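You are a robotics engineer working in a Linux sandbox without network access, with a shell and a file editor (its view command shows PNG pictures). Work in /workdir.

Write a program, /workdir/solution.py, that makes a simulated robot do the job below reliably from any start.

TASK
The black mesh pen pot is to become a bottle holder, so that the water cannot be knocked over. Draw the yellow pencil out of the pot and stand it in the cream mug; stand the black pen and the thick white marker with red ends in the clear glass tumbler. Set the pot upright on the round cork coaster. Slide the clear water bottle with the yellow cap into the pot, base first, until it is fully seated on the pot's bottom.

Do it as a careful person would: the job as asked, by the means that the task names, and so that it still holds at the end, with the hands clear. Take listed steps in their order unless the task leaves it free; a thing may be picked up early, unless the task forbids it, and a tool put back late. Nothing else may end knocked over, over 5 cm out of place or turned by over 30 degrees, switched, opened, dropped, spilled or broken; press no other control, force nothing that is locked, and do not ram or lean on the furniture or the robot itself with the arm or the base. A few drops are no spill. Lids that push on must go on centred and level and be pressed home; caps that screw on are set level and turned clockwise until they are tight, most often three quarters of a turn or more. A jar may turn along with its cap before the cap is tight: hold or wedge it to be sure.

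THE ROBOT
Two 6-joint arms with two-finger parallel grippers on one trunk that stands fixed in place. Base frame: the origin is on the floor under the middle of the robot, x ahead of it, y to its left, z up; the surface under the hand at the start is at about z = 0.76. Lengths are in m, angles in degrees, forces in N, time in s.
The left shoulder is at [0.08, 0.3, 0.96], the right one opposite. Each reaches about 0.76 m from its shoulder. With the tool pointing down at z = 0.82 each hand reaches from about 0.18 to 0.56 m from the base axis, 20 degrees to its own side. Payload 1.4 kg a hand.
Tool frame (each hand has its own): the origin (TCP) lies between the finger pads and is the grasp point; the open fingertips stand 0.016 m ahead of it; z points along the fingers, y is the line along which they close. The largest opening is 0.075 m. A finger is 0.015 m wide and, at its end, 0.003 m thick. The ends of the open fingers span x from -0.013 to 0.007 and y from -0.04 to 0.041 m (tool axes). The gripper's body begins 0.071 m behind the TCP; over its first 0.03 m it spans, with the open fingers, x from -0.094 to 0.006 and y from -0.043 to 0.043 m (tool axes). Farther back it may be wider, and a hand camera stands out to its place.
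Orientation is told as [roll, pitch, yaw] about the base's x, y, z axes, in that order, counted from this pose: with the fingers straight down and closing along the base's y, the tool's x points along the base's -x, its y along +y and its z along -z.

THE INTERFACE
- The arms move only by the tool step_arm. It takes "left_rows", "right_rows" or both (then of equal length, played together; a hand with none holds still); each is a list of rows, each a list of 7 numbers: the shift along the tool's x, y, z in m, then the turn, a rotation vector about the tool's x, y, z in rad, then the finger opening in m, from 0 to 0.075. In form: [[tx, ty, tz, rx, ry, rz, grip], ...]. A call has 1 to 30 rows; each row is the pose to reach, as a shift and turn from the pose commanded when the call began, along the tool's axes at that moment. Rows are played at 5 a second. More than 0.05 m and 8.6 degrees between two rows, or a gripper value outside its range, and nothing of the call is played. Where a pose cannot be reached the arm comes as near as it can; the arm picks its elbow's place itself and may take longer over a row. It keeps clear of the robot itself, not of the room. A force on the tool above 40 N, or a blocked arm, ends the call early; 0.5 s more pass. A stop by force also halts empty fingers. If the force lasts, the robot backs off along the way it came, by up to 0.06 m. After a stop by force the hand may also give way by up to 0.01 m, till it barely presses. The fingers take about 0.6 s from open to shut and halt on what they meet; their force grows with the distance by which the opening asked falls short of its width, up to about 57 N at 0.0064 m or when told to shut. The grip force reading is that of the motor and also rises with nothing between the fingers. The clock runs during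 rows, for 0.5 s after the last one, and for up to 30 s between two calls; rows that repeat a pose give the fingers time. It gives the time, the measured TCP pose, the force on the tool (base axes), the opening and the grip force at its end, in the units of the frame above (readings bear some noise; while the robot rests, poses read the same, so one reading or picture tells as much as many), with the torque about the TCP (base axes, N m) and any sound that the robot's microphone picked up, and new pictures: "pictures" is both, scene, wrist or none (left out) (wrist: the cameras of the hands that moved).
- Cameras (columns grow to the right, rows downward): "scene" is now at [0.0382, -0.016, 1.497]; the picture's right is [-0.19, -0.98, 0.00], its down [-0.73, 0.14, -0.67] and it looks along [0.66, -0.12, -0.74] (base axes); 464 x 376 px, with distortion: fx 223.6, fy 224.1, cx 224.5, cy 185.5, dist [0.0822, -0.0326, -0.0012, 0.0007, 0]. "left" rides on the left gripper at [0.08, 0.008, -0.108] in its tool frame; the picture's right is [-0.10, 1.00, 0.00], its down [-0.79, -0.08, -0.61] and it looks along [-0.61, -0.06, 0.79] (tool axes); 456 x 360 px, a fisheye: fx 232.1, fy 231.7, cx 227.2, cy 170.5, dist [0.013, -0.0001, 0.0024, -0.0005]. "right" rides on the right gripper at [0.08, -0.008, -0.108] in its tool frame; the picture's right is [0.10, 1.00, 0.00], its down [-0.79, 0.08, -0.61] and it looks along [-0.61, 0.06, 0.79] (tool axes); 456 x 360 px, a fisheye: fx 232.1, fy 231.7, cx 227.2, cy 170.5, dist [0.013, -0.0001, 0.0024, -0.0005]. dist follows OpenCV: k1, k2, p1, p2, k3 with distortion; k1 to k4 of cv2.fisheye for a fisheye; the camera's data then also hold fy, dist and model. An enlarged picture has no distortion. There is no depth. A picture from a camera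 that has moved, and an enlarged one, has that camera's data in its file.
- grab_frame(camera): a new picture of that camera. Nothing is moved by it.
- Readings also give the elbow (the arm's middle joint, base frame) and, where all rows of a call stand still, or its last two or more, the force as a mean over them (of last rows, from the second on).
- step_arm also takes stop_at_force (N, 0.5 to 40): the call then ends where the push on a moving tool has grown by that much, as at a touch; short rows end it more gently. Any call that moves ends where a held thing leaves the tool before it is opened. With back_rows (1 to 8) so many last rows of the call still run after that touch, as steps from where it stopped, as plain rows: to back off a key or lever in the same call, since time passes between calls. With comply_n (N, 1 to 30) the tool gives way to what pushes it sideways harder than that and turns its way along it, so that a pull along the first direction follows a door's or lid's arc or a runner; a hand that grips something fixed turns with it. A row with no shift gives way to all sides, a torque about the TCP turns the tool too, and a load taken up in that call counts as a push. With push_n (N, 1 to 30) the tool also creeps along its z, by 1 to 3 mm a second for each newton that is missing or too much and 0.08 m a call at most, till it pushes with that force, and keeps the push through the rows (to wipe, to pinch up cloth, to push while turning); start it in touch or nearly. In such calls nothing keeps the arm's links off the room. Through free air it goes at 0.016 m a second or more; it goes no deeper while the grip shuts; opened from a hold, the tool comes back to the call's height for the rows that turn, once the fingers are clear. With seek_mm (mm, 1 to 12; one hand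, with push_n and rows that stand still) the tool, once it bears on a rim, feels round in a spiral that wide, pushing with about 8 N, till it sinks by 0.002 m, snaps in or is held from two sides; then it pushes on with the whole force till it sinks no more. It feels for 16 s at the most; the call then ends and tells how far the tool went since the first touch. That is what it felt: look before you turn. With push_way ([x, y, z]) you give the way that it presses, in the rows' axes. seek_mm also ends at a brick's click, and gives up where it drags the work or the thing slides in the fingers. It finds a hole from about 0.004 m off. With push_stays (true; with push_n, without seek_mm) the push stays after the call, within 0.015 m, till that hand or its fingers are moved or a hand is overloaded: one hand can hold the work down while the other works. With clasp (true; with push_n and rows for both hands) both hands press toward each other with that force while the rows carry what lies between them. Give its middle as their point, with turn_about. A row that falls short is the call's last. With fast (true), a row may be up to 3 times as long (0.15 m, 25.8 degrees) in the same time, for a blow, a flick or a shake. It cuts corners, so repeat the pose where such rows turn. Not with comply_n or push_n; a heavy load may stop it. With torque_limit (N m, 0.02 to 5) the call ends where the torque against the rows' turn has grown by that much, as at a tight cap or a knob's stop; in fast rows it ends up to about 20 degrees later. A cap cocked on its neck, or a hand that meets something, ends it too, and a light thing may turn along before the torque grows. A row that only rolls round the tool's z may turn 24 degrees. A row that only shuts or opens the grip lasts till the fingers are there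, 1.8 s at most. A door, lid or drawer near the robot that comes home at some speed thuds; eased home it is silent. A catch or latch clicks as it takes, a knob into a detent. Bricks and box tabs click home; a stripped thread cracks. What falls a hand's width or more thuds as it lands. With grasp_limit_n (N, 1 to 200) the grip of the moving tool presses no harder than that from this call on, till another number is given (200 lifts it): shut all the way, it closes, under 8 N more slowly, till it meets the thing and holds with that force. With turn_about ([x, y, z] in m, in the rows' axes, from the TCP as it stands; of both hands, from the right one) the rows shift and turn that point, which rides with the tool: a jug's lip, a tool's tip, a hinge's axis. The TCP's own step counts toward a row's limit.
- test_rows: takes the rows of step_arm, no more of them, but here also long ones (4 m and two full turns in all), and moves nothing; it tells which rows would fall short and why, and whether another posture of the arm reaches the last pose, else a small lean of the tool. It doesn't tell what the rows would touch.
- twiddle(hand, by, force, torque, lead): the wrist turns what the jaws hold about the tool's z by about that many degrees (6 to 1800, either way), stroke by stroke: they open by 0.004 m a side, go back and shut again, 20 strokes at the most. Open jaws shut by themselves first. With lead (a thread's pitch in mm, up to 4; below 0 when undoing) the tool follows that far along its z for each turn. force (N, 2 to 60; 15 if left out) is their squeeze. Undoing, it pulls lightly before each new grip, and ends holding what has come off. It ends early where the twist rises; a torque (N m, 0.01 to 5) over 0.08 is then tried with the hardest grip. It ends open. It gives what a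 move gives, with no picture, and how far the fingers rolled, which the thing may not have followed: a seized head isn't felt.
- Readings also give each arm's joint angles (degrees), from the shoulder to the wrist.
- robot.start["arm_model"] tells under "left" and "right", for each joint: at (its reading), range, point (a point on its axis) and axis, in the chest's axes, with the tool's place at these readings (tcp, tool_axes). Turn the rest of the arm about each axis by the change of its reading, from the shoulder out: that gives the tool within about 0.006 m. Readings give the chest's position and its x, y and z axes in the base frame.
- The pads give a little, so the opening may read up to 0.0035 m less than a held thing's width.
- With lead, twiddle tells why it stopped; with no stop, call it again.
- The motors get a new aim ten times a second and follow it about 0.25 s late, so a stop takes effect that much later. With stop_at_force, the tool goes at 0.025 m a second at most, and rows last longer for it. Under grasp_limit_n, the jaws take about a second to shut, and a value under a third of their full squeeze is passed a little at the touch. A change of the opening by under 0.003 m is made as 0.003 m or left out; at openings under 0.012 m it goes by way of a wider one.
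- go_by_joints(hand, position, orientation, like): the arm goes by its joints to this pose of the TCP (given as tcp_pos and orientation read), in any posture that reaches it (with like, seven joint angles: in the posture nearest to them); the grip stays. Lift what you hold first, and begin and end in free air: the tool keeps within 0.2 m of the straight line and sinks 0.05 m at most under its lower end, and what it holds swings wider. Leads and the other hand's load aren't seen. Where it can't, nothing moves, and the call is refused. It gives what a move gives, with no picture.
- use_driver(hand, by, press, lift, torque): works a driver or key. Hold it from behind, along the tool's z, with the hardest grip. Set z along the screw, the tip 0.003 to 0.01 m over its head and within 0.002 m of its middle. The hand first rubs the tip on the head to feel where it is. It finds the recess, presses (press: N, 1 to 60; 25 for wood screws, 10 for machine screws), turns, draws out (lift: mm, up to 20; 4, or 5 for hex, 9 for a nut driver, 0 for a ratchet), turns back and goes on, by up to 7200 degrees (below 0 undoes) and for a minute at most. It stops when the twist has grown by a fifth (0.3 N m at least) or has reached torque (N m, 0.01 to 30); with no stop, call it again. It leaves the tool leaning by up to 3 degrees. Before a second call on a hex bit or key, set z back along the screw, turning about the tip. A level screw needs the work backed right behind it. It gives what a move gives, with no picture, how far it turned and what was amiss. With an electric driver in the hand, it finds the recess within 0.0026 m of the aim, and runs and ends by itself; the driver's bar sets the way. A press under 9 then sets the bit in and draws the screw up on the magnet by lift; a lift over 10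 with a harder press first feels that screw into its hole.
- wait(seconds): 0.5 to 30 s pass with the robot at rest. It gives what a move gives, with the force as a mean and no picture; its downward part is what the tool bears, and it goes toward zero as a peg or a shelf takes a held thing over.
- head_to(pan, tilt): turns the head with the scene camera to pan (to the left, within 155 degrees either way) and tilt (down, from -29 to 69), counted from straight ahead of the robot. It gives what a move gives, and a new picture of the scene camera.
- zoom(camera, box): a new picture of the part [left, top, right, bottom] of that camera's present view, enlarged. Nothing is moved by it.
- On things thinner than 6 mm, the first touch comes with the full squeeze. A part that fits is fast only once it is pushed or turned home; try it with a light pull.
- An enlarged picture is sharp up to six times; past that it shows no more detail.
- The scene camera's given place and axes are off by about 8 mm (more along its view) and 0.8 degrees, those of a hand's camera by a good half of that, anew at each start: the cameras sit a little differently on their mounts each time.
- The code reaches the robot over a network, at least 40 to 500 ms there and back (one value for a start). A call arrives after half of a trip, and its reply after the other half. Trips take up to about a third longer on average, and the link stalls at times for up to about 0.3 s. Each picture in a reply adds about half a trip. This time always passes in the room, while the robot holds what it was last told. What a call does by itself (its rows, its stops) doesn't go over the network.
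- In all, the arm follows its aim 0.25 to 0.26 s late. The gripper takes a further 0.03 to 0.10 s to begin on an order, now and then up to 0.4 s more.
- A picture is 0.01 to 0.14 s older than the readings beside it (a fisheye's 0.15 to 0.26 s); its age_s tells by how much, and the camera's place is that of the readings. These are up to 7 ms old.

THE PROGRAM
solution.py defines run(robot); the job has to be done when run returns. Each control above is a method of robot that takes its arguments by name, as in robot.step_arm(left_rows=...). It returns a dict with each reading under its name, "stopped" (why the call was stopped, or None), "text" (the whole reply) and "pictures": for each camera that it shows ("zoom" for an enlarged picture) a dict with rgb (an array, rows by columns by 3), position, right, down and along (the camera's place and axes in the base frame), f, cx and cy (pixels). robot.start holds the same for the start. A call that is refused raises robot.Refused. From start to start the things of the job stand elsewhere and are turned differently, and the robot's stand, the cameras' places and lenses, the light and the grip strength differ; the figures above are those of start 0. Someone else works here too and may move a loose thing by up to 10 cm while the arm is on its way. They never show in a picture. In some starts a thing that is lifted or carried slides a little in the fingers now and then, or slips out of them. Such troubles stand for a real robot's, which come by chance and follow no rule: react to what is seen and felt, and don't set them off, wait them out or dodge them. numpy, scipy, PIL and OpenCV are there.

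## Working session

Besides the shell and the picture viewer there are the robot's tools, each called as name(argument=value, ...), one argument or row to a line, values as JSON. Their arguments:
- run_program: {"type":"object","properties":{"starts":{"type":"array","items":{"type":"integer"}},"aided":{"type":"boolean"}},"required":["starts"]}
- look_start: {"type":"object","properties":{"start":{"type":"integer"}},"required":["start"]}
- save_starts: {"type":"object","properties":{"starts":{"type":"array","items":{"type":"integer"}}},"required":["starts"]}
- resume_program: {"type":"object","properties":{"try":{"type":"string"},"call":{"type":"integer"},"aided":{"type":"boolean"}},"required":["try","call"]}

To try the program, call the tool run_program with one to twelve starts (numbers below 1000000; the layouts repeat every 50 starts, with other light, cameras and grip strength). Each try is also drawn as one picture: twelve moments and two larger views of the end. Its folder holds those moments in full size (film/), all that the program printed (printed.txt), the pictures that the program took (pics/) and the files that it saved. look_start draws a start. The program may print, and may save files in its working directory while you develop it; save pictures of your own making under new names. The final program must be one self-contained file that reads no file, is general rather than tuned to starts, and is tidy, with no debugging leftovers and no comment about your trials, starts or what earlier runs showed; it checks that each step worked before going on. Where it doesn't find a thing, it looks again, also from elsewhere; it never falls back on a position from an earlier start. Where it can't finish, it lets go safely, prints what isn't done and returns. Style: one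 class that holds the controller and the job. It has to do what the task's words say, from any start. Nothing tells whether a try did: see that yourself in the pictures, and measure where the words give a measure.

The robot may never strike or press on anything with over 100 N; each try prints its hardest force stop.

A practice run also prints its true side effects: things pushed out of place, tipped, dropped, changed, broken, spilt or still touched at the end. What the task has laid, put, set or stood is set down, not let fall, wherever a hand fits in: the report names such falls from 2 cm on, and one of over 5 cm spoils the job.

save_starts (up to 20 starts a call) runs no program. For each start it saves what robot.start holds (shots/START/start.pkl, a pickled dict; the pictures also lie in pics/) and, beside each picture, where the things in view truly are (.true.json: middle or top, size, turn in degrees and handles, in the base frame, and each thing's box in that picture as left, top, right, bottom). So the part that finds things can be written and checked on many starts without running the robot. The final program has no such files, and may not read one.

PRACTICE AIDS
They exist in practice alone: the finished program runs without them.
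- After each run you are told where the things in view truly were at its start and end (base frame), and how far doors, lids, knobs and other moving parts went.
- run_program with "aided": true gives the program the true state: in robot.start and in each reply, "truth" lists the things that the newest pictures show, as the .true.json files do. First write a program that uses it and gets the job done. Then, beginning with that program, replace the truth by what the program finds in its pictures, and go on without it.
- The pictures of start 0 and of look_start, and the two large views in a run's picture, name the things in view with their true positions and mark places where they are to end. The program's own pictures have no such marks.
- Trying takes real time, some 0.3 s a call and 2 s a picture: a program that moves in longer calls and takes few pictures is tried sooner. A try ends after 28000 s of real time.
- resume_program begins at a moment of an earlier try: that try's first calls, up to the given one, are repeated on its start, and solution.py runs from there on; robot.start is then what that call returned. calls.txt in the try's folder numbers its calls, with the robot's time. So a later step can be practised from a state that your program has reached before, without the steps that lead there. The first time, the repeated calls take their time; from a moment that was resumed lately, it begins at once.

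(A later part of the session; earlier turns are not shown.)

run_program(
  starts=[107,108,109,110,111,112,113,114,115,116,117,118],
)

```text
start 107: the program ran to its end; ended at 584 s after 337 calls; force stops 0; side effects: none; picture: runs/038_start107/film.png
truly, at the start (base frame, m): pencil middle [0.448, 0.193, 0.849], turned -93.0 degrees; mug middle [0.505, 0.31, 0.807], turned -56.0 degrees; marker pen middle [0.43, 0.156, 0.831], turned 132.0 degrees; tumbler middle [0.597, 0.114, 0.806], turned 104.0 degrees; pen middle [0.423, 0.178, 0.835], turned -38.0 degrees; pen pot middle [0.446, 0.161, 0.809], turned 26.0 degrees; coaster middle [0.627, -0.104, 0.763], turned -148.0 degrees; water bottle middle [0.475, -0.135, 0.866], turned -72.0 degrees; lid middle [0.475, -0.135, 0.97], turned -72.0 degrees; backtick key middle [0.49, -0.521, 0.792], slid to -0.0 (shut 0.0, open 0.004); tab key middle [0.473, -0.53, 0.79], slid to -0.0 (shut 0.0, open 0.004); control key middle [0.417, -0.539, 0.785], slid to -0.0 (shut 0.0, open 0.004); escape key middle [0.514, -0.516, 0.795], slid to -0.0 (shut 0.0, open 0.004); caps lock key middle [0.455, -0.536, 0.788], slid to -0.0 (shut 0.0, open 0.004); shift key middle [0.437, -0.545, 0.787], slid to -0.0 (shut 0.0, open 0.004); one key middle [0.494, -0.54, 0.792], slid to -0.0 (shut 0.0, open 0.004)
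truly, at the end (base frame, m): pencil middle [0.481, 0.312, 0.837], turned 39.0 degrees; mug middle [0.505, 0.31, 0.807], turned -56.0 degrees; marker pen middle [0.579, 0.094, 0.839], turned 41.0 degrees; tumbler middle [0.597, 0.114, 0.806], turned 104.0 degrees; pen middle [0.619, 0.132, 0.842], turned -140.0 degrees; pen pot middle [0.63, -0.102, 0.815], turned 6.0 degrees; coaster middle [0.628, -0.103, 0.763], turned -148.0 degrees; water bottle middle [0.63, -0.103, 0.876], turned -62.0 degrees; lid middle [0.63, -0.103, 0.98], turned -62.0 degrees; control key middle [0.417, -0.539, 0.785], slid to -0.0 (shut 0.0, open 0.004); caps lock key middle [0.455, -0.536, 0.788], slid to -0.0 (shut 0.0, open 0.004); shift key middle [0.437, -0.545, 0.787], slid to -0.0 (shut 0.0, open 0.004); tab key middle [0.473, -0.53, 0.79], slid to -0.0 (shut 0.0, open 0.004); backtick key middle [0.49, -0.521, 0.792], slid to -0.0 (shut 0.0, open 0.004); escape key middle [0.514, -0.516, 0.795], slid to -0.0 (shut 0.0, open 0.004); meta key middle [0.422, -0.562, 0.785], slid to -0.0 (shut 0.0, open 0.004)
truly, parts that move: backtick key slides from 0 (shut) to 4 (open) mm: -0 at the start, -0 to -0 on the way, -0 at the end; tab key slides from 0 (shut) to 4 (open) mm: -0 at the start, -0 to -0 on the way, -0 at the end; control key slides from 0 (shut) to 4 (open) mm: -0 at the start, -0 to -0 on the way, -0 at the end; escape key slides from 0 (shut) to 4 (open) mm: -0 at the start, -0 to -0 on the way, -0 at the end; caps lock key slides from 0 (shut) to 4 (open) mm: -0 at the start, -0 to -0 on the way, -0 at the end; shift key slides from 0 (shut) to 4 (open) mm: -0 at the start, -0 to -0 on the way, -0 at the end; one key slides from 0 (shut) to 4 (open) mm: -0 at the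 start, -0 to -0 on the way, -0 at the end; function one key slides from 0 (shut) to 4 (open) mm: -0 at the start, -0 to -0 on the way, -0 at the end
The job is done.

start 108: the program ran to its end; ended at 516 s after 340 calls; force stops 0; side effects: none; picture: runs/038_start108/film.png
truly, at the start (base frame, m): pencil middle [0.585, 0.067, 0.849], turned 112.0 degrees; mug middle [0.538, 0.232, 0.807], turned -24.0 degrees; marker pen middle [0.585, 0.109, 0.831], turned -22.0 degrees; tumbler middle [0.719, 0.102, 0.806], turned -101.0 degrees; pen middle [0.601, 0.092, 0.835], turned 167.0 degrees; pen pot middle [0.573, 0.097, 0.809], turned -129.0 degrees; coaster middle [0.647, -0.056, 0.763], turned -158.0 degrees; water bottle middle [0.483, -0.104, 0.866], turned -27.0 degrees; lid middle [0.483, -0.104, 0.97], turned -28.0 degrees; control key middle [0.467, -0.589, 0.785], slid to -0.0 (shut 0.0, open 0.004); caps lock key middle [0.505, -0.586, 0.788], slid to -0.0 (shut 0.0, open 0.004); backtick key middle [0.54, -0.571, 0.792], slid to -0.0 (shut 0.0, open 0.004); tab key middle [0.523, -0.58, 0.79], slid to -0.0 (shut 0.0, open 0.004); shift key middle [0.487, -0.595, 0.787], slid to -0.0 (shut 0.0, open 0.004); escape key middle [0.564, -0.566, 0.795], slid to -0.0 (shut 0.0, open 0.004); meta key middle [0.472, -0.612, 0.785], slid to -0.0 (shut 0.0, open 0.004)
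truly, at the end (base frame, m): pencil middle [0.5, 0.218, 0.851], turned 45.0 degrees; mug middle [0.538, 0.232, 0.807], turned -24.0 degrees; marker pen middle [0.694, 0.103, 0.839], turned 0.0 degrees; tumbler middle [0.719, 0.102, 0.806], turned -101.0 degrees; pen middle [0.712, 0.113, 0.828], turned -43.0 degrees; pen pot middle [0.649, -0.054, 0.815], turned -131.0 degrees; coaster middle [0.648, -0.056, 0.763], turned -158.0 degrees; water bottle middle [0.651, -0.056, 0.876], turned -11.0 degrees; lid middle [0.651, -0.056, 0.98], turned -11.0 degrees; tab key middle [0.523, -0.58, 0.79], slid to -0.0 (shut 0.0, open 0.004); backtick key middle [0.54, -0.571, 0.792], slid to -0.0 (shut 0.0, open 0.004)
truly, parts that move: control key slides from 0 (shut) to 4 (open) mm: -0 at the start, -0 to -0 on the way, -0 at the end; caps lock key slides from 0 (shut) to 4 (open) mm: -0 at the start, -0 to -0 on the way, -0 at the end; backtick key slides from 0 (shut) to 4 (open) mm: -0 at the start, -0 to -0 on the way, -0 at the end; tab key slides from 0 (shut) to 4 (open) mm: -0 at the start, -0 to -0 on the way, -0 at the end; shift key slides from 0 (shut) to 4 (open) mm: -0 at the start, -0 to -0 on the way, -0 at the end; escape key slides from 0 (shut) to 4 (open) mm: -0 at the start, -0 to -0 on the way, -0 at the end; meta key slides from 0 (shut) to 4 (open) mm: -0 at the start, -0 to -0 on the way, -0 at the end; one key slides from 0 (shut) to 4 (open) mm: -0 at the start, -0 to -0 on the way, -0 at the end
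The job is done.

start 109: the program ran to its end; ended at 540 s after 348 calls; force stops 0; side effects: none; picture: runs/038_start109/film.png
truly, at the start (base frame, m): pencil middle [0.506, 0.023, 0.849], turned -116.0 degrees; mug middle [0.608, 0.327, 0.807], turned 89.0 degrees; marker pen middle [0.475, -0.005, 0.831], turned 109.0 degrees; tumbler middle [0.65, 0.042, 0.806], turned 162.0 degrees; pen middle [0.477, 0.018, 0.835], turned -61.0 degrees; pen pot middle [0.492, -0.006, 0.809], turned 3.0 degrees; coaster middle [0.7, -0.09, 0.763], turned 127.0 degrees; water bottle middle [0.528, -0.266, 0.866], turned 165.0 degrees; lid middle [0.528, -0.266, 0.97], turned 165.0 degrees; control key middle [0.467, -0.589, 0.785], slid to -0.0 (shut 0.0, open 0.004); backtick key middle [0.54, -0.571, 0.792], slid to -0.0 (shut 0.0, open 0.004); caps lock key middle [0.505, -0.586, 0.788], slid to -0.0 (shut 0.0, open 0.004); tab key middle [0.523, -0.58, 0.79], slid to -0.0 (shut 0.0, open 0.004); shift key middle [0.487, -0.595, 0.787], slid to -0.0 (shut 0.0, open 0.004); escape key middle [0.564, -0.566, 0.795], slid to -0.0 (shut 0.0, open 0.004); meta key middle [0.472, -0.612, 0.785], slid to -0.0 (shut 0.0, open 0.004)
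truly, at the end (base frame, m): pencil middle [0.615, 0.279, 0.852], turned 105.0 degrees; mug middle [0.608, 0.327, 0.807], turned 89.0 degrees; marker pen middle [0.624, 0.04, 0.839], turned 20.0 degrees; tumbler middle [0.65, 0.042, 0.806], turned 162.0 degrees; pen middle [0.679, 0.041, 0.842], turned -178.0 degrees; pen pot middle [0.7, -0.09, 0.815], turned -28.0 degrees; coaster middle [0.701, -0.09, 0.763], turned 127.0 degrees; water bottle middle [0.699, -0.089, 0.876], turned 177.0 degrees; lid middle [0.699, -0.089, 0.98], turned 177.0 degrees; meta key middle [0.472, -0.612, 0.785], slid to -0.0 (shut 0.0, open 0.004); escape key middle [0.564, -0.566, 0.795], slid to -0.0 (shut 0.0, open 0.004)
truly, parts that move: control key slides from 0 (shut) to 4 (open) mm: -0 at the start, -0 to -0 on the way, -0 at the end; backtick key slides from 0 (shut) to 4 (open) mm: -0 at the start, -0 to -0 on the way, -0 at the end; caps lock key slides from 0 (shut) to 4 (open) mm: -0 at the start, -0 to -0 on the way, -0 at the end; tab key slides from 0 (shut) to 4 (open) mm: -0 at the start, -0 to -0 on the way, -0 at the end; shift key slides from 0 (shut) to 4 (open) mm: -0 at the start, -0 to -0 on the way, -0 at the end; escape key slides from 0 (shut) to 4 (open) mm: -0 at the start, -0 to -0 on the way, -0 at the end; meta key slides from 0 (shut) to 4 (open) mm: -0 at the start, -0 to -0 on the way, -0 at the end; one key slides from 0 (shut) to 4 (open) mm: -0 at the start, -0 to -0 on the way, -0 at the end
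The job is done.

start 110: the program ran to its end; ended at 484 s after 350 calls; force stops 0; side effects: none; picture: runs/038_start110/film.png
truly, at the start (base frame, m): pencil middle [0.476, 0.027, 0.849], turned 150.0 degrees; mug middle [0.569, 0.213, 0.807], turned 116.0 degrees; marker pen middle [0.45, 0.06, 0.831], turned 16.0 degrees; tumbler middle [0.641, 0.02, 0.806], turned 157.0 degrees; pen middle [0.473, 0.056, 0.835], turned -155.0 degrees; pen pot middle [0.448, 0.043, 0.809], turned -91.0 degrees; coaster middle [0.453, -0.125, 0.763], turned 21.0 degrees; water bottle middle [0.62, -0.21, 0.866], turned -131.0 degrees; lid middle [0.62, -0.21, 0.97], turned -131.0 degrees; backtick key middle [0.49, -0.621, 0.792], slid to -0.0 (shut 0.0, open 0.004); escape key middle [0.514, -0.616, 0.795], slid to -0.0 (shut 0.0, open 0.004); tab key middle [0.473, -0.63, 0.79], slid to -0.0 (shut 0.0, open 0.004); control key middle [0.417, -0.639, 0.785], slid to -0.0 (shut 0.0, open 0.004); caps lock key middle [0.455, -0.636, 0.788], slid to -0.0 (shut 0.0, open 0.004); shift key middle [0.437, -0.645, 0.787], slid to -0.0 (shut 0.0, open 0.004); one key middle [0.494, -0.64, 0.792], slid to -0.0 (shut 0.0, open 0.004)
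truly, at the end (base frame, m): pencil middle [0.582, 0.167, 0.851], turned 93.0 degrees; mug middle [0.569, 0.213, 0.807], turned 116.0 degrees; marker pen middle [0.624, 0.001, 0.84], turned 44.0 degrees; tumbler middle [0.641, 0.02, 0.806], turned 157.0 degrees; pen middle [0.663, 0.041, 0.842], turned -135.0 degrees; pen pot middle [0.456, -0.122, 0.815], turned -91.0 degrees; coaster middle [0.454, -0.124, 0.763], turned 21.0 degrees; water bottle middle [0.458, -0.12, 0.876], turned -114.0 degrees; lid middle [0.458, -0.12, 0.98], turned -114.0 degrees; control key middle [0.417, -0.639, 0.785], slid to -0.0 (shut 0.0, open 0.004)
truly, parts that move: backtick key slides from 0 (shut) to 4 (open) mm: -0 at the start, -0 to -0 on the way, -0 at the end; escape key slides from 0 (shut) to 4 (open) mm: -0 at the start, -0 to -0 on the way, -0 at the end; tab key slides from 0 (shut) to 4 (open) mm: -0 at the start, -0 to -0 on the way, -0 at the end; control key slides from 0 (shut) to 4 (open) mm: -0 at the start, -0 to -0 on the way, -0 at the end; caps lock key slides from 0 (shut) to 4 (open) mm: -0 at the start, -0 to -0 on the way, -0 at the end; shift key slides from 0 (shut) to 4 (open) mm: -0 at the start, -0 to -0 on the way, -0 at the end; one key slides from 0 (shut) to 4 (open) mm: -0 at the start, -0 to -0 on the way, -0 at the end; monitor power button slides from 0 (shut) to 2 (open) mm: -0 at the start, -0 to -0 on the way, -0 at the end
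The job is done.

start 111: the program ran to its end; ended at 540 s after 336 calls; force stops 0; side effects: none; picture: runs/038_start111/film.png
truly, at the start (base frame, m): pencil middle [0.445, 0.066, 0.849], turned 65.0 degrees; mug middle [0.527, 0.246, 0.807], turned 126.0 degrees; marker pen middle [0.476, 0.094, 0.831], turned -70.0 degrees; tumbler middle [0.666, 0.053, 0.806], turned 81.0 degrees; pen middle [0.474, 0.071, 0.835], turned 120.0 degrees; pen pot middle [0.459, 0.095, 0.809], turned -176.0 degrees; coaster middle [0.494, -0.139, 0.763], turned -71.0 degrees; water bottle middle [0.615, -0.163, 0.866], turned 81.0 degrees; lid middle [0.615, -0.163, 0.97], turned 81.0 degrees; backtick key middle [0.49, -0.571, 0.792], slid to -0.0 (shut 0.0, open 0.004); escape key middle [0.514, -0.566, 0.795], slid to -0.0 (shut 0.0, open 0.004); tab key middle [0.473, -0.58, 0.79], slid to -0.0 (shut 0.0, open 0.004); control key middle [0.417, -0.589, 0.785], slid to -0.0 (shut 0.0, open 0.004); caps lock key middle [0.455, -0.586, 0.788], slid to -0.0 (shut 0.0, open 0.004); shift key middle [0.437, -0.595, 0.787], slid to -0.0 (shut 0.0, open 0.004); one key middle [0.494, -0.59, 0.792], slid to -0.0 (shut 0.0, open 0.004)
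truly, at the end (base frame, m): pencil middle [0.523, 0.219, 0.838], turned 41.0 degrees; mug middle [0.527, 0.246, 0.807], turned 126.0 degrees; marker pen middle [0.641, 0.052, 0.84], turned -4.0 degrees; tumbler middle [0.666, 0.053, 0.806], turned 81.0 degrees; pen middle [0.689, 0.071, 0.842], turned -140.0 degrees; pen pot middle [0.493, -0.139, 0.815], turned 177.0 degrees; coaster middle [0.495, -0.139, 0.763], turned -72.0 degrees; water bottle middle [0.496, -0.136, 0.876], turned 87.0 degrees; lid middle [0.496, -0.136, 0.98], turned 87.0 degrees; control key middle [0.417, -0.589, 0.785], slid to -0.0 (shut 0.0, open 0.004); shift key middle [0.437, -0.595, 0.787], slid to -0.0 (shut 0.0, open 0.004); meta key middle [0.422, -0.612, 0.785], slid to -0.0 (shut 0.0, open 0.004); alt key middle [0.426, -0.636, 0.785], slid to -0.0 (shut 0.0, open 0.004)
truly, parts that move: backtick key slides from 0 (shut) to 4 (open) mm: -0 at the start, -0 to -0 on the way, -0 at the end; escape key slides from 0 (shut) to 4 (open) mm: -0 at the start, -0 to -0 on the way, -0 at the end; tab key slides from 0 (shut) to 4 (open) mm: -0 at the start, -0 to -0 on the way, -0 at the end; control key slides from 0 (shut) to 4 (open) mm: -0 at the start, -0 to -0 on the way, -0 at the end; caps lock key slides from 0 (shut) to 4 (open) mm: -0 at the start, -0 to -0 on the way, -0 at the end; shift key slides from 0 (shut) to 4 (open) mm: -0 at the start, -0 to -0 on the way, -0 at the end; one key slides from 0 (shut) to 4 (open) mm: -0 at the start, -0 to -0 on the way, -0 at the end; monitor power button slides from 0 (shut) to 2 (open) mm: -0 at the start, -0 to -0 on the way, -0 at the end
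The job is done.

start 112: the program ran to its end; ended at 471 s after 343 calls; force stops 0; side effects: none; picture: runs/038_start112/film.png
truly, at the start (base frame, m): pencil middle [0.527, 0.111, 0.849], turned -87.0 degrees; mug middle [0.554, 0.328, 0.807], turned 62.0 degrees; marker pen middle [0.514, 0.072, 0.831], turned 139.0 degrees; tumbler middle [0.721, 0.072, 0.806], turned -107.0 degrees; pen middle [0.504, 0.093, 0.835], turned -32.0 degrees; pen pot middle [0.529, 0.079, 0.809], turned 33.0 degrees; coaster middle [0.641, -0.113, 0.763], turned 152.0 degrees; water bottle middle [0.595, -0.251, 0.866], turned -80.0 degrees; lid middle [0.595, -0.251, 0.97], turned -80.0 degrees; control key middle [0.467, -0.589, 0.785], slid to -0.0 (shut 0.0, open 0.004); backtick key middle [0.54, -0.571, 0.792], slid to -0.0 (shut 0.0, open 0.004); caps lock key middle [0.505, -0.586, 0.788], slid to -0.0 (shut 0.0, open 0.004); tab key middle [0.523, -0.58, 0.79], slid to -0.0 (shut 0.0, open 0.004); shift key middle [0.487, -0.595, 0.787], slid to -0.0 (shut 0.0, open 0.004); escape key middle [0.564, -0.566, 0.795], slid to -0.0 (shut 0.0, open 0.004); meta key middle [0.472, -0.612, 0.785], slid to -0.0 (shut 0.0, open 0.004)
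truly, at the end (base frame, m): pencil middle [0.544, 0.281, 0.851], turned 67.0 degrees; mug middle [0.554, 0.328, 0.807], turned 63.0 degrees; marker pen middle [0.704, 0.053, 0.839], turned 41.0 degrees; tumbler middle [0.721, 0.072, 0.806], turned -107.0 degrees; pen middle [0.71, 0.077, 0.829], turned -17.0 degrees; pen pot middle [0.645, -0.107, 0.815], turned 49.0 degrees; coaster middle [0.642, -0.113, 0.763], turned 152.0 degrees; water bottle middle [0.647, -0.109, 0.876], turned -42.0 degrees; lid middle [0.647, -0.109, 0.98], turned -42.0 degrees
truly, parts that move: control key slides from 0 (shut) to 4 (open) mm: -0 at the start, -0 to -0 on the way, -0 at the end; backtick key slides from 0 (shut) to 4 (open) mm: -0 at the start, -0 to -0 on the way, -0 at the end; caps lock key slides from 0 (shut) to 4 (open) mm: -0 at the start, -0 to -0 on the way, -0 at the end; tab key slides from 0 (shut) to 4 (open) mm: -0 at the start, -0 to -0 on the way, -0 at the end; shift key slides from 0 (shut) to 4 (open) mm: -0 at the start, -0 to -0 on the way, -0 at the end; escape key slides from 0 (shut) to 4 (open) mm: -0 at the start, -0 to -0 on the way, -0 at the end; meta key slides from 0 (shut) to 4 (open) mm: -0 at the start, -0 to -0 on the way, -0 at the end; one key slides from 0 (shut) to 4 (open) mm: -0 at the start, -0 to -0 on the way, -0 at the end
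The job is done.

start 113: the program ran to its end; ended at 504 s after 342 calls; force stops 0; side effects: none; picture: runs/038_start113/film.png
truly, at the start (base frame, m): pencil middle [0.628, 0.153, 0.849], turned -125.0 degrees; mug middle [0.476, 0.279, 0.807], turned -29.0 degrees; marker pen middle [0.594, 0.131, 0.831], turned 101.0 degrees; tumbler middle [0.634, 0.251, 0.806], turned 75.0 degrees; pen middle [0.599, 0.153, 0.835], turned -70.0 degrees; pen pot middle [0.61, 0.127, 0.809], turned -5.0 degrees; coaster middle [0.584, 0.003, 0.763], turned 65.0 degrees; water bottle middle [0.57, -0.166, 0.866], turned 40.0 degrees; lid middle [0.57, -0.166, 0.97], turned 40.0 degrees; backtick key middle [0.49, -0.521, 0.792], slid to -0.0 (shut 0.0, open 0.004); tab key middle [0.473, -0.53, 0.79], slid to -0.0 (shut 0.0, open 0.004); control key middle [0.417, -0.539, 0.785], slid to -0.0 (shut 0.0, open 0.004); caps lock key middle [0.455, -0.536, 0.788], slid to -0.0 (shut 0.0, open 0.004); escape key middle [0.514, -0.516, 0.795], slid to -0.0 (shut 0.0, open 0.004); shift key middle [0.437, -0.545, 0.787], slid to -0.0 (shut 0.0, open 0.004); one key middle [0.494, -0.54, 0.792], slid to -0.0 (shut 0.0, open 0.004)
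truly, at the end (base frame, m): pencil middle [0.491, 0.29, 0.852], turned 177.0 degrees; mug middle [0.476, 0.279, 0.807], turned -29.0 degrees; marker pen middle [0.635, 0.276, 0.84], turned -79.0 degrees; tumbler middle [0.634, 0.251, 0.806], turned 75.0 degrees; pen middle [0.616, 0.234, 0.837], turned 38.0 degrees; pen pot middle [0.587, 0.0, 0.815], turned -19.0 degrees; coaster middle [0.585, 0.003, 0.763], turned 64.0 degrees; water bottle middle [0.588, 0.004, 0.876], turned 38.0 degrees; control key middle [0.417, -0.539, 0.785], slid to -0.0 (shut 0.0, open 0.004); caps lock key middle [0.455, -0.536, 0.788], slid to -0.0 (shut 0.0, open 0.004); shift key middle [0.437, -0.545, 0.787], slid to -0.0 (shut 0.0, open 0.004); tab key middle [0.473, -0.53, 0.79], slid to -0.0 (shut 0.0, open 0.004); backtick key middle [0.49, -0.521, 0.792], slid to -0.0 (shut 0.0, open 0.004); meta key middle [0.422, -0.562, 0.785], slid to -0.0 (shut 0.0, open 0.004); microphone middle [0.274, -0.703, 1.199], turned to -0.0 degrees (shut -90.0, open 90.0); escape key middle [0.514, -0.516, 0.795], slid to -0.0 (shut 0.0, open 0.004)
truly, parts that move: backtick key slides from 0 (shut) to 4 (open) mm: -0 at the start, -0 to -0 on the way, -0 at the end; tab key slides from 0 (shut) to 4 (open) mm: -0 at the start, -0 to -0 on the way, -0 at the end; control key slides from 0 (shut) to 4 (open) mm: -0 at the start, -0 to -0 on the way, -0 at the end; caps lock key slides from 0 (shut) to 4 (open) mm: -0 at the start, -0 to -0 on the way, -0 at the end; escape key slides from 0 (shut) to 4 (open) mm: -0 at the start, -0 to -0 on the way, -0 at the end; shift key slides from 0 (shut) to 4 (open) mm: -0 at the start, -0 to -0 on the way, -0 at the end; one key slides from 0 (shut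) to 4 (open) mm: -0 at the start, -0 to -0 on the way, -0 at the end; function one key slides from 0 (shut) to 4 (open) mm: -0 at the start, -0 to -0 on the way, -0 at the end
The job is done.

start 114: the program ran to its end; ended at 509 s after 332 calls; force stops 0; side effects: none; picture: runs/038_start114/film.png
truly, at the start (base frame, m): pencil middle [0.416, -0.078, 0.849], turned 129.0 degrees; mug middle [0.416, 0.17, 0.807], turned 5.0 degrees; marker pen middle [0.404, -0.038, 0.831], turned -6.0 degrees; tumbler middle [0.612, 0.083, 0.806], turned 169.0 degrees; pen middle [0.424, -0.05, 0.835], turned -176.0 degrees; pen pot middle [0.396, -0.053, 0.809], turned -112.0 degrees; coaster middle [0.569, -0.084, 0.763], turned 159.0 degrees; water bottle middle [0.419, -0.264, 0.866], turned 95.0 degrees; lid middle [0.419, -0.264, 0.97], turned 95.0 degrees; control key middle [0.367, -0.639, 0.785], slid to -0.0 (shut 0.0, open 0.004); backtick key middle [0.44, -0.621, 0.792], slid to -0.0 (shut 0.0, open 0.004); tab key middle [0.423, -0.63, 0.79], slid to -0.0 (shut 0.0, open 0.004); pen middle [0.74, 0.345, 0.765], turned -6.0 degrees; caps lock key middle [0.405, -0.636, 0.788], slid to -0.0 (shut 0.0, open 0.004); escape key middle [0.464, -0.616, 0.795], slid to -0.0 (shut 0.0, open 0.004); shift key middle [0.387, -0.645, 0.787], slid to -0.0 (shut 0.0, open 0.004)
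truly, at the end (base frame, m): pencil middle [0.422, 0.148, 0.852], turned 140.0 degrees; mug middle [0.416, 0.17, 0.807], turned 5.0 degrees; marker pen middle [0.613, 0.059, 0.84], turned 88.0 degrees; tumbler middle [0.612, 0.083, 0.806], turned 169.0 degrees; pen middle [0.612, 0.112, 0.842], turned -83.0 degrees; pen pot middle [0.568, -0.083, 0.815], turned -110.0 degrees; coaster middle [0.569, -0.084, 0.763], turned 158.0 degrees; water bottle middle [0.569, -0.084, 0.876], turned 92.0 degrees; lid middle [0.569, -0.084, 0.98], turned 92.0 degrees; backtick key middle [0.44, -0.621, 0.792], slid to -0.0 (shut 0.0, open 0.004); control key middle [0.367, -0.639, 0.785], slid to -0.0 (shut 0.0, open 0.004); tab key middle [0.423, -0.63, 0.79], slid to -0.0 (shut 0.0, open 0.004); caps lock key middle [0.405, -0.636, 0.788], slid to -0.0 (shut 0.0, open 0.004); shift key middle [0.387, -0.645, 0.787], slid to -0.0 (shut 0.0, open 0.004)
truly, parts that move: control key slides from 0 (shut) to 4 (open) mm: -0 at the start, -0 to -0 on the way, -0 at the end; backtick key slides from 0 (shut) to 4 (open) mm: -0 at the start, -0 to -0 on the way, -0 at the end; tab key slides from 0 (shut) to 4 (open) mm: -0 at the start, -0 to -0 on the way, -0 at the end; caps lock key slides from 0 (shut) to 4 (open) mm: -0 at the start, -0 to -0 on the way, -0 at the end; escape key slides from 0 (shut) to 4 (open) mm: -0 at the start, -0 to -0 on the way, -0 at the end; shift key slides from 0 (shut) to 4 (open) mm: -0 at the start, -0 to -0 on the way, -0 at the end; one key slides from 0 (shut) to 4 (open) mm: -0 at the start, -0 to -0 on the way, -0 at the end; function one key slides from 0 (shut) to 4 (open) mm: -0 at the start, -0 to -0 on the way, -0 at the end
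The job is done.

start 115: the program ran to its end; ended at 487 s after 333 calls; force stops 0; side effects: none; picture: runs/038_start115/film.png
truly, at the start (base frame, m): pencil middle [0.428, 0.052, 0.849], turned 45.0 degrees; mug middle [0.558, 0.258, 0.807], turned 130.0 degrees; marker pen middle [0.466, 0.067, 0.831], turned -89.0 degrees; tumbler middle [0.569, 0.037, 0.806], turned 88.0 degrees; pen middle [0.457, 0.046, 0.835], turned 100.0 degrees; pen pot middle [0.451, 0.074, 0.809], turned 164.0 degrees; coaster middle [0.448, -0.056, 0.763], turned 106.0 degrees; water bottle middle [0.511, -0.326, 0.866], turned -82.0 degrees; backtick key middle [0.49, -0.621, 0.792], slid to -0.0 (shut 0.0, open 0.004); escape key middle [0.514, -0.616, 0.795], slid to -0.0 (shut 0.0, open 0.004); tab key middle [0.473, -0.63, 0.79], slid to -0.0 (shut 0.0, open 0.004); control key middle [0.417, -0.639, 0.785], slid to -0.0 (shut 0.0, open 0.004); caps lock key middle [0.455, -0.636, 0.788], slid to -0.0 (shut 0.0, open 0.004); shift key middle [0.437, -0.645, 0.787], slid to -0.0 (shut 0.0, open 0.004); one key middle [0.494, -0.64, 0.792], slid to -0.0 (shut 0.0, open 0.004); function one key middle [0.518, -0.64, 0.795], slid to -0.0 (shut 0.0, open 0.004)
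truly, at the end (base frame, m): pencil middle [0.545, 0.226, 0.851], turned 29.0 degrees; mug middle [0.558, 0.258, 0.807], turned 130.0 degrees; marker pen middle [0.574, 0.012, 0.84], turned 100.0 degrees; tumbler middle [0.569, 0.037, 0.806], turned 88.0 degrees; pen middle [0.556, 0.036, 0.828], turned 16.0 degrees; pen pot middle [0.45, -0.057, 0.815], turned 169.0 degrees; coaster middle [0.449, -0.056, 0.763], turned 105.0 degrees; water bottle middle [0.451, -0.054, 0.876], turned -58.0 degrees; lid middle [0.451, -0.054, 0.98], turned -58.0 degrees; control key middle [0.417, -0.639, 0.785], slid to -0.0 (shut 0.0, open 0.004)
truly, parts that move: backtick key slides from 0 (shut) to 4 (open) mm: -0 at the start, -0 to -0 on the way, -0 at the end; escape key slides from 0 (shut) to 4 (open) mm: -0 at the start, -0 to -0 on the way, -0 at the end; tab key slides from 0 (shut) to 4 (open) mm: -0 at the start, -0 to -0 on the way, -0 at the end; control key slides from 0 (shut) to 4 (open) mm: -0 at the start, -0 to -0 on the way, -0 at the end; caps lock key slides from 0 (shut) to 4 (open) mm: -0 at the start, -0 to -0 on the way, -0 at the end; shift key slides from 0 (shut) to 4 (open) mm: -0 at the start, -0 to -0 on the way, -0 at the end; one key slides from 0 (shut) to 4 (open) mm: -0 at the start, -0 to -0 on the way, -0 at the end; function one key slides from 0 (shut) to 4 (open) mm: -0 at the start, -0 to -0 on the way, -0 at the end
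The job is done.

start 116: the program ran to its end; ended at 526 s after 332 calls; force stops 0; side effects: none; picture: runs/038_start116/film.png
truly, at the start (base frame, m): pencil middle [0.455, -0.059, 0.849], turned 114.0 degrees; mug middle [0.501, 0.224, 0.807], turned -79.0 degrees; marker pen middle [0.454, -0.018, 0.831], turned -20.0 degrees; tumbler middle [0.554, 0.014, 0.806], turned 83.0 degrees; pen middle [0.47, -0.034, 0.835], turned 169.0 degrees; pen pot middle [0.442, -0.03, 0.809], turned -127.0 degrees; coaster middle [0.629, -0.126, 0.763], turned 126.0 degrees; water bottle middle [0.468, -0.334, 0.866], turned -99.0 degrees; control key middle [0.417, -0.639, 0.785], slid to -0.0 (shut 0.0, open 0.004); caps lock key middle [0.455, -0.636, 0.788], slid to -0.0 (shut 0.0, open 0.004); shift key middle [0.437, -0.645, 0.787], slid to -0.0 (shut 0.0, open 0.004); tab key middle [0.473, -0.63, 0.79], slid to -0.0 (shut 0.0, open 0.004); backtick key middle [0.49, -0.621, 0.792], slid to -0.0 (shut 0.0, open 0.004); escape key middle [0.514, -0.616, 0.795], slid to -0.0 (shut 0.0, open 0.004); meta key middle [0.422, -0.662, 0.785], slid to -0.0 (shut 0.0, open 0.004); one key middle [0.494, -0.64, 0.792], slid to -0.0 (shut 0.0, open 0.004)
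truly, at the end (base frame, m): pencil middle [0.502, 0.211, 0.85], turned 97.0 degrees; mug middle [0.501, 0.224, 0.807], turned -79.0 degrees; marker pen middle [0.53, 0.016, 0.839], turned -9.0 degrees; tumbler middle [0.554, 0.014, 0.806], turned 83.0 degrees; pen middle [0.585, 0.011, 0.842], turned -173.0 degrees; pen pot middle [0.631, -0.126, 0.815], turned -140.0 degrees; coaster middle [0.63, -0.126, 0.763], turned 127.0 degrees; water bottle middle [0.632, -0.124, 0.876], turned -93.0 degrees; lid middle [0.632, -0.124, 0.98], turned -93.0 degrees
truly, parts that move: control key slides from 0 (shut) to 4 (open) mm: -0 at the start, -0 to -0 on the way, -0 at the end; caps lock key slides from 0 (shut) to 4 (open) mm: -0 at the start, -0 to -0 on the way, -0 at the end; shift key slides from 0 (shut) to 4 (open) mm: -0 at the start, -0 to -0 on the way, -0 at the end; tab key slides from 0 (shut) to 4 (open) mm: -0 at the start, -0 to -0 on the way, -0 at the end; backtick key slides from 0 (shut) to 4 (open) mm: -0 at the start, -0 to -0 on the way, -0 at the end; escape key slides from 0 (shut) to 4 (open) mm: -0 at the start, -0 to -0 on the way, -0 at the end; meta key slides from 0 (shut) to 4 (open) mm: -0 at the start, -0 to -0 on the way, -0 at the end; one key slides from 0 (shut) to 4 (open) mm: -0 at the start, -0 to -0 on the way, -0 at the end
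The job is done.

start 117: the program ran to its end; ended at 462 s after 329 calls; force stops 0; side effects: none; picture: runs/038_start117/film.png
truly, at the start (base frame, m): pencil middle [0.504, 0.071, 0.849], turned 127.0 degrees; mug middle [0.482, 0.307, 0.807], turned -90.0 degrees; marker pen middle [0.494, 0.111, 0.831], turned -7.0 degrees; tumbler middle [0.6, 0.214, 0.806], turned 82.0 degrees; pen middle [0.513, 0.099, 0.835], turned -178.0 degrees; pen pot middle [0.485, 0.097, 0.809], turned -114.0 degrees; coaster middle [0.626, -0.083, 0.763], turned -87.0 degrees; water bottle middle [0.467, -0.017, 0.866], turned 47.0 degrees; backtick key middle [0.49, -0.571, 0.792], slid to -0.0 (shut 0.0, open 0.004); lid middle [0.467, -0.017, 0.97], turned 47.0 degrees; escape key middle [0.514, -0.566, 0.795], slid to -0.0 (shut 0.0, open 0.004); tab key middle [0.473, -0.58, 0.79], slid to -0.0 (shut 0.0, open 0.004); control key middle [0.417, -0.589, 0.785], slid to -0.0 (shut 0.0, open 0.004); caps lock key middle [0.455, -0.586, 0.788], slid to -0.0 (shut 0.0, open 0.004); shift key middle [0.437, -0.595, 0.787], slid to -0.0 (shut 0.0, open 0.004); one key middle [0.494, -0.59, 0.792], slid to -0.0 (shut 0.0, open 0.004)
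truly, at the end (base frame, m): pencil middle [0.49, 0.295, 0.852], turned 94.0 degrees; mug middle [0.482, 0.307, 0.807], turned -90.0 degrees; marker pen middle [0.605, 0.191, 0.84], turned 92.0 degrees; tumbler middle [0.6, 0.214, 0.806], turned 82.0 degrees; pen middle [0.612, 0.214, 0.828], turned -163.0 degrees; pen pot middle [0.63, -0.087, 0.815], turned -116.0 degrees; coaster middle [0.627, -0.083, 0.763], turned -88.0 degrees; water bottle middle [0.63, -0.09, 0.876], turned 16.0 degrees; lid middle [0.63, -0.09, 0.98], turned 16.0 degrees; control key middle [0.417, -0.589, 0.785], slid to -0.0 (shut 0.0, open 0.004); shift key middle [0.437, -0.595, 0.787], slid to -0.0 (shut 0.0, open 0.004); meta key middle [0.422, -0.612, 0.785], slid to -0.0 (shut 0.0, open 0.004); alt key middle [0.426, -0.636, 0.785], slid to -0.0 (shut 0.0, open 0.004)
truly, parts that move: backtick key slides from 0 (shut) to 4 (open) mm: -0 at the start, -0 to -0 on the way, -0 at the end; escape key slides from 0 (shut) to 4 (open) mm: -0 at the start, -0 to -0 on the way, -0 at the end; tab key slides from 0 (shut) to 4 (open) mm: -0 at the start, -0 to -0 on the way, -0 at the end; control key slides from 0 (shut) to 4 (open) mm: -0 at the start, -0 to -0 on the way, -0 at the end; caps lock key slides from 0 (shut) to 4 (open) mm: -0 at the start, -0 to -0 on the way, -0 at the end; shift key slides from 0 (shut) to 4 (open) mm: -0 at the start, -0 to -0 on the way, -0 at the end; one key slides from 0 (shut) to 4 (open) mm: -0 at the start, -0 to -0 on the way, -0 at the end; monitor power button slides from 0 (shut) to 2 (open) mm: -0 at the start, -0 to -0 on the way, -0 at the end
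The job is done.

start 118: the program ran to its end; ended at 501 s after 338 calls; force stops 0; side effects: none; picture: runs/038_start118/film.png
truly, at the start (base frame, m): pencil middle [0.479, 0.018, 0.849], turned 72.0 degrees; mug middle [0.658, 0.299, 0.807], turned 37.0 degrees; marker pen middle [0.506, 0.049, 0.831], turned -62.0 degrees; tumbler middle [0.644, 0.126, 0.806], turned 72.0 degrees; pen middle [0.507, 0.026, 0.835], turned 127.0 degrees; pen pot middle [0.489, 0.048, 0.809], turned -169.0 degrees; coaster middle [0.707, -0.031, 0.763], turned 117.0 degrees; water bottle middle [0.504, -0.127, 0.866], turned -28.0 degrees; lid middle [0.504, -0.127, 0.97], turned -28.0 degrees; control key middle [0.467, -0.539, 0.785], slid to -0.0 (shut 0.0, open 0.004); caps lock key middle [0.505, -0.536, 0.788], slid to -0.0 (shut 0.0, open 0.004); tab key middle [0.523, -0.53, 0.79], slid to -0.0 (shut 0.0, open 0.004); shift key middle [0.487, -0.545, 0.787], slid to -0.0 (shut 0.0, open 0.004); backtick key middle [0.54, -0.521, 0.792], slid to -0.0 (shut 0.0, open 0.004); escape key middle [0.564, -0.516, 0.795], slid to -0.0 (shut 0.0, open 0.004); meta key middle [0.472, -0.562, 0.785], slid to -0.0 (shut 0.0, open 0.004)
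truly, at the end (base frame, m): pencil middle [0.618, 0.272, 0.851], turned 24.0 degrees; mug middle [0.658, 0.299, 0.807], turned 37.0 degrees; marker pen middle [0.628, 0.109, 0.84], turned 34.0 degrees; tumbler middle [0.644, 0.126, 0.806], turned 72.0 degrees; pen middle [0.669, 0.142, 0.842], turned -136.0 degrees; pen pot middle [0.71, -0.029, 0.815], turned 176.0 degrees; coaster middle [0.707, -0.031, 0.763], turned 117.0 degrees; water bottle middle [0.714, -0.031, 0.876], turned -25.0 degrees; control key middle [0.467, -0.539, 0.785], slid to -0.0 (shut 0.0, open 0.004); caps lock key middle [0.505, -0.536, 0.788], slid to -0.0 (shut 0.0, open 0.004); tab key middle [0.523, -0.53, 0.79], slid to -0.0 (shut 0.0, open 0.004); backtick key middle [0.54, -0.521, 0.792], slid to -0.0 (shut 0.0, open 0.004); escape key middle [0.564, -0.516, 0.795], slid to -0.0 (shut 0.0, open 0.004); one key middle [0.544, -0.54, 0.792], slid to -0.0 (shut 0.0, open 0.004); q key middle [0.528, -0.553, 0.79], slid to -0.0 (shut 0.0, open 0.004); function one key middle [0.568, -0.54, 0.795], slid to -0.0 (shut 0.0, open 0.004)
truly, parts that move: control key slides from 0 (shut) to 4 (open) mm: -0 at the start, -0 to -0 on the way, -0 at the end; caps lock key slides from 0 (shut) to 4 (open) mm: -0 at the start, -0 to -0 on the way, -0 at the end; tab key slides from 0 (shut) to 4 (open) mm: -0 at the start, -0 to -0 on the way, -0 at the end; shift key slides from 0 (shut) to 4 (open) mm: -0 at the start, -0 to -0 on the way, -0 at the end; backtick key slides from 0 (shut) to 4 (open) mm: -0 at the start, -0 to -0 on the way, -0 at the end; escape key slides from 0 (shut) to 4 (open) mm: -0 at the start, -0 to -0 on the way, -0 at the end; meta key slides from 0 (shut) to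 4 (open) mm: -0 at the start, -0 to -0 on the way, -0 at the end; function one key slides from 0 (shut) to 4 (open) mm: -0 at the start, -0 to -0 on the way, -0 at the end
The job is done.
```

View /workdir/runs/038_start109/film.png

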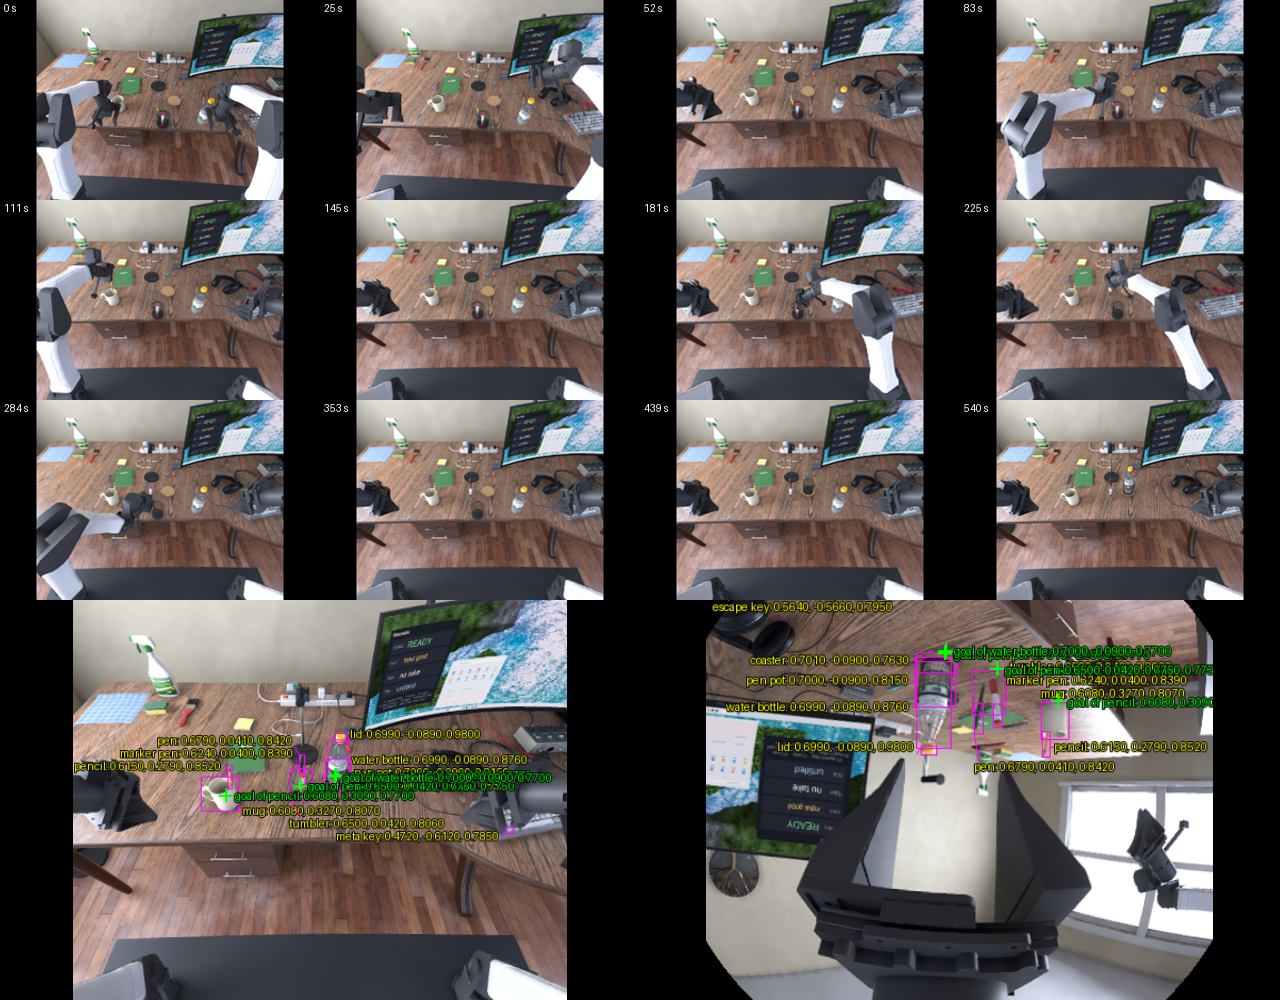

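```bash
cd /workdir && ls runs/038_start107 runs/038_start107/film | head -40; ls runs/038_start107/pics | tail -12; du -sh runs; df -h . | tail -1
```

```text
runs/038_start107:
calls.txt
film
film.png
pics
printed.txt
solution.py

runs/038_start107/film:
00_0s.png
01_28s.png
02_57s.png
03_91s.png
04_115s.png
05_145s.png
06_189s.png
07_237s.png
08_301s.png
09_376s.png
10_475s.png
11_584s.png
374_zoom.json
374_zoom.png
375_zoom.json
375_zoom.png
376_left.json
376_left.png
377_zoom.json
377_zoom.png
378_right.json
378_right.png
379_zoom.json
379_zoom.png
15G	runs
/dev/vda        252G   18G   64G  22% /
```

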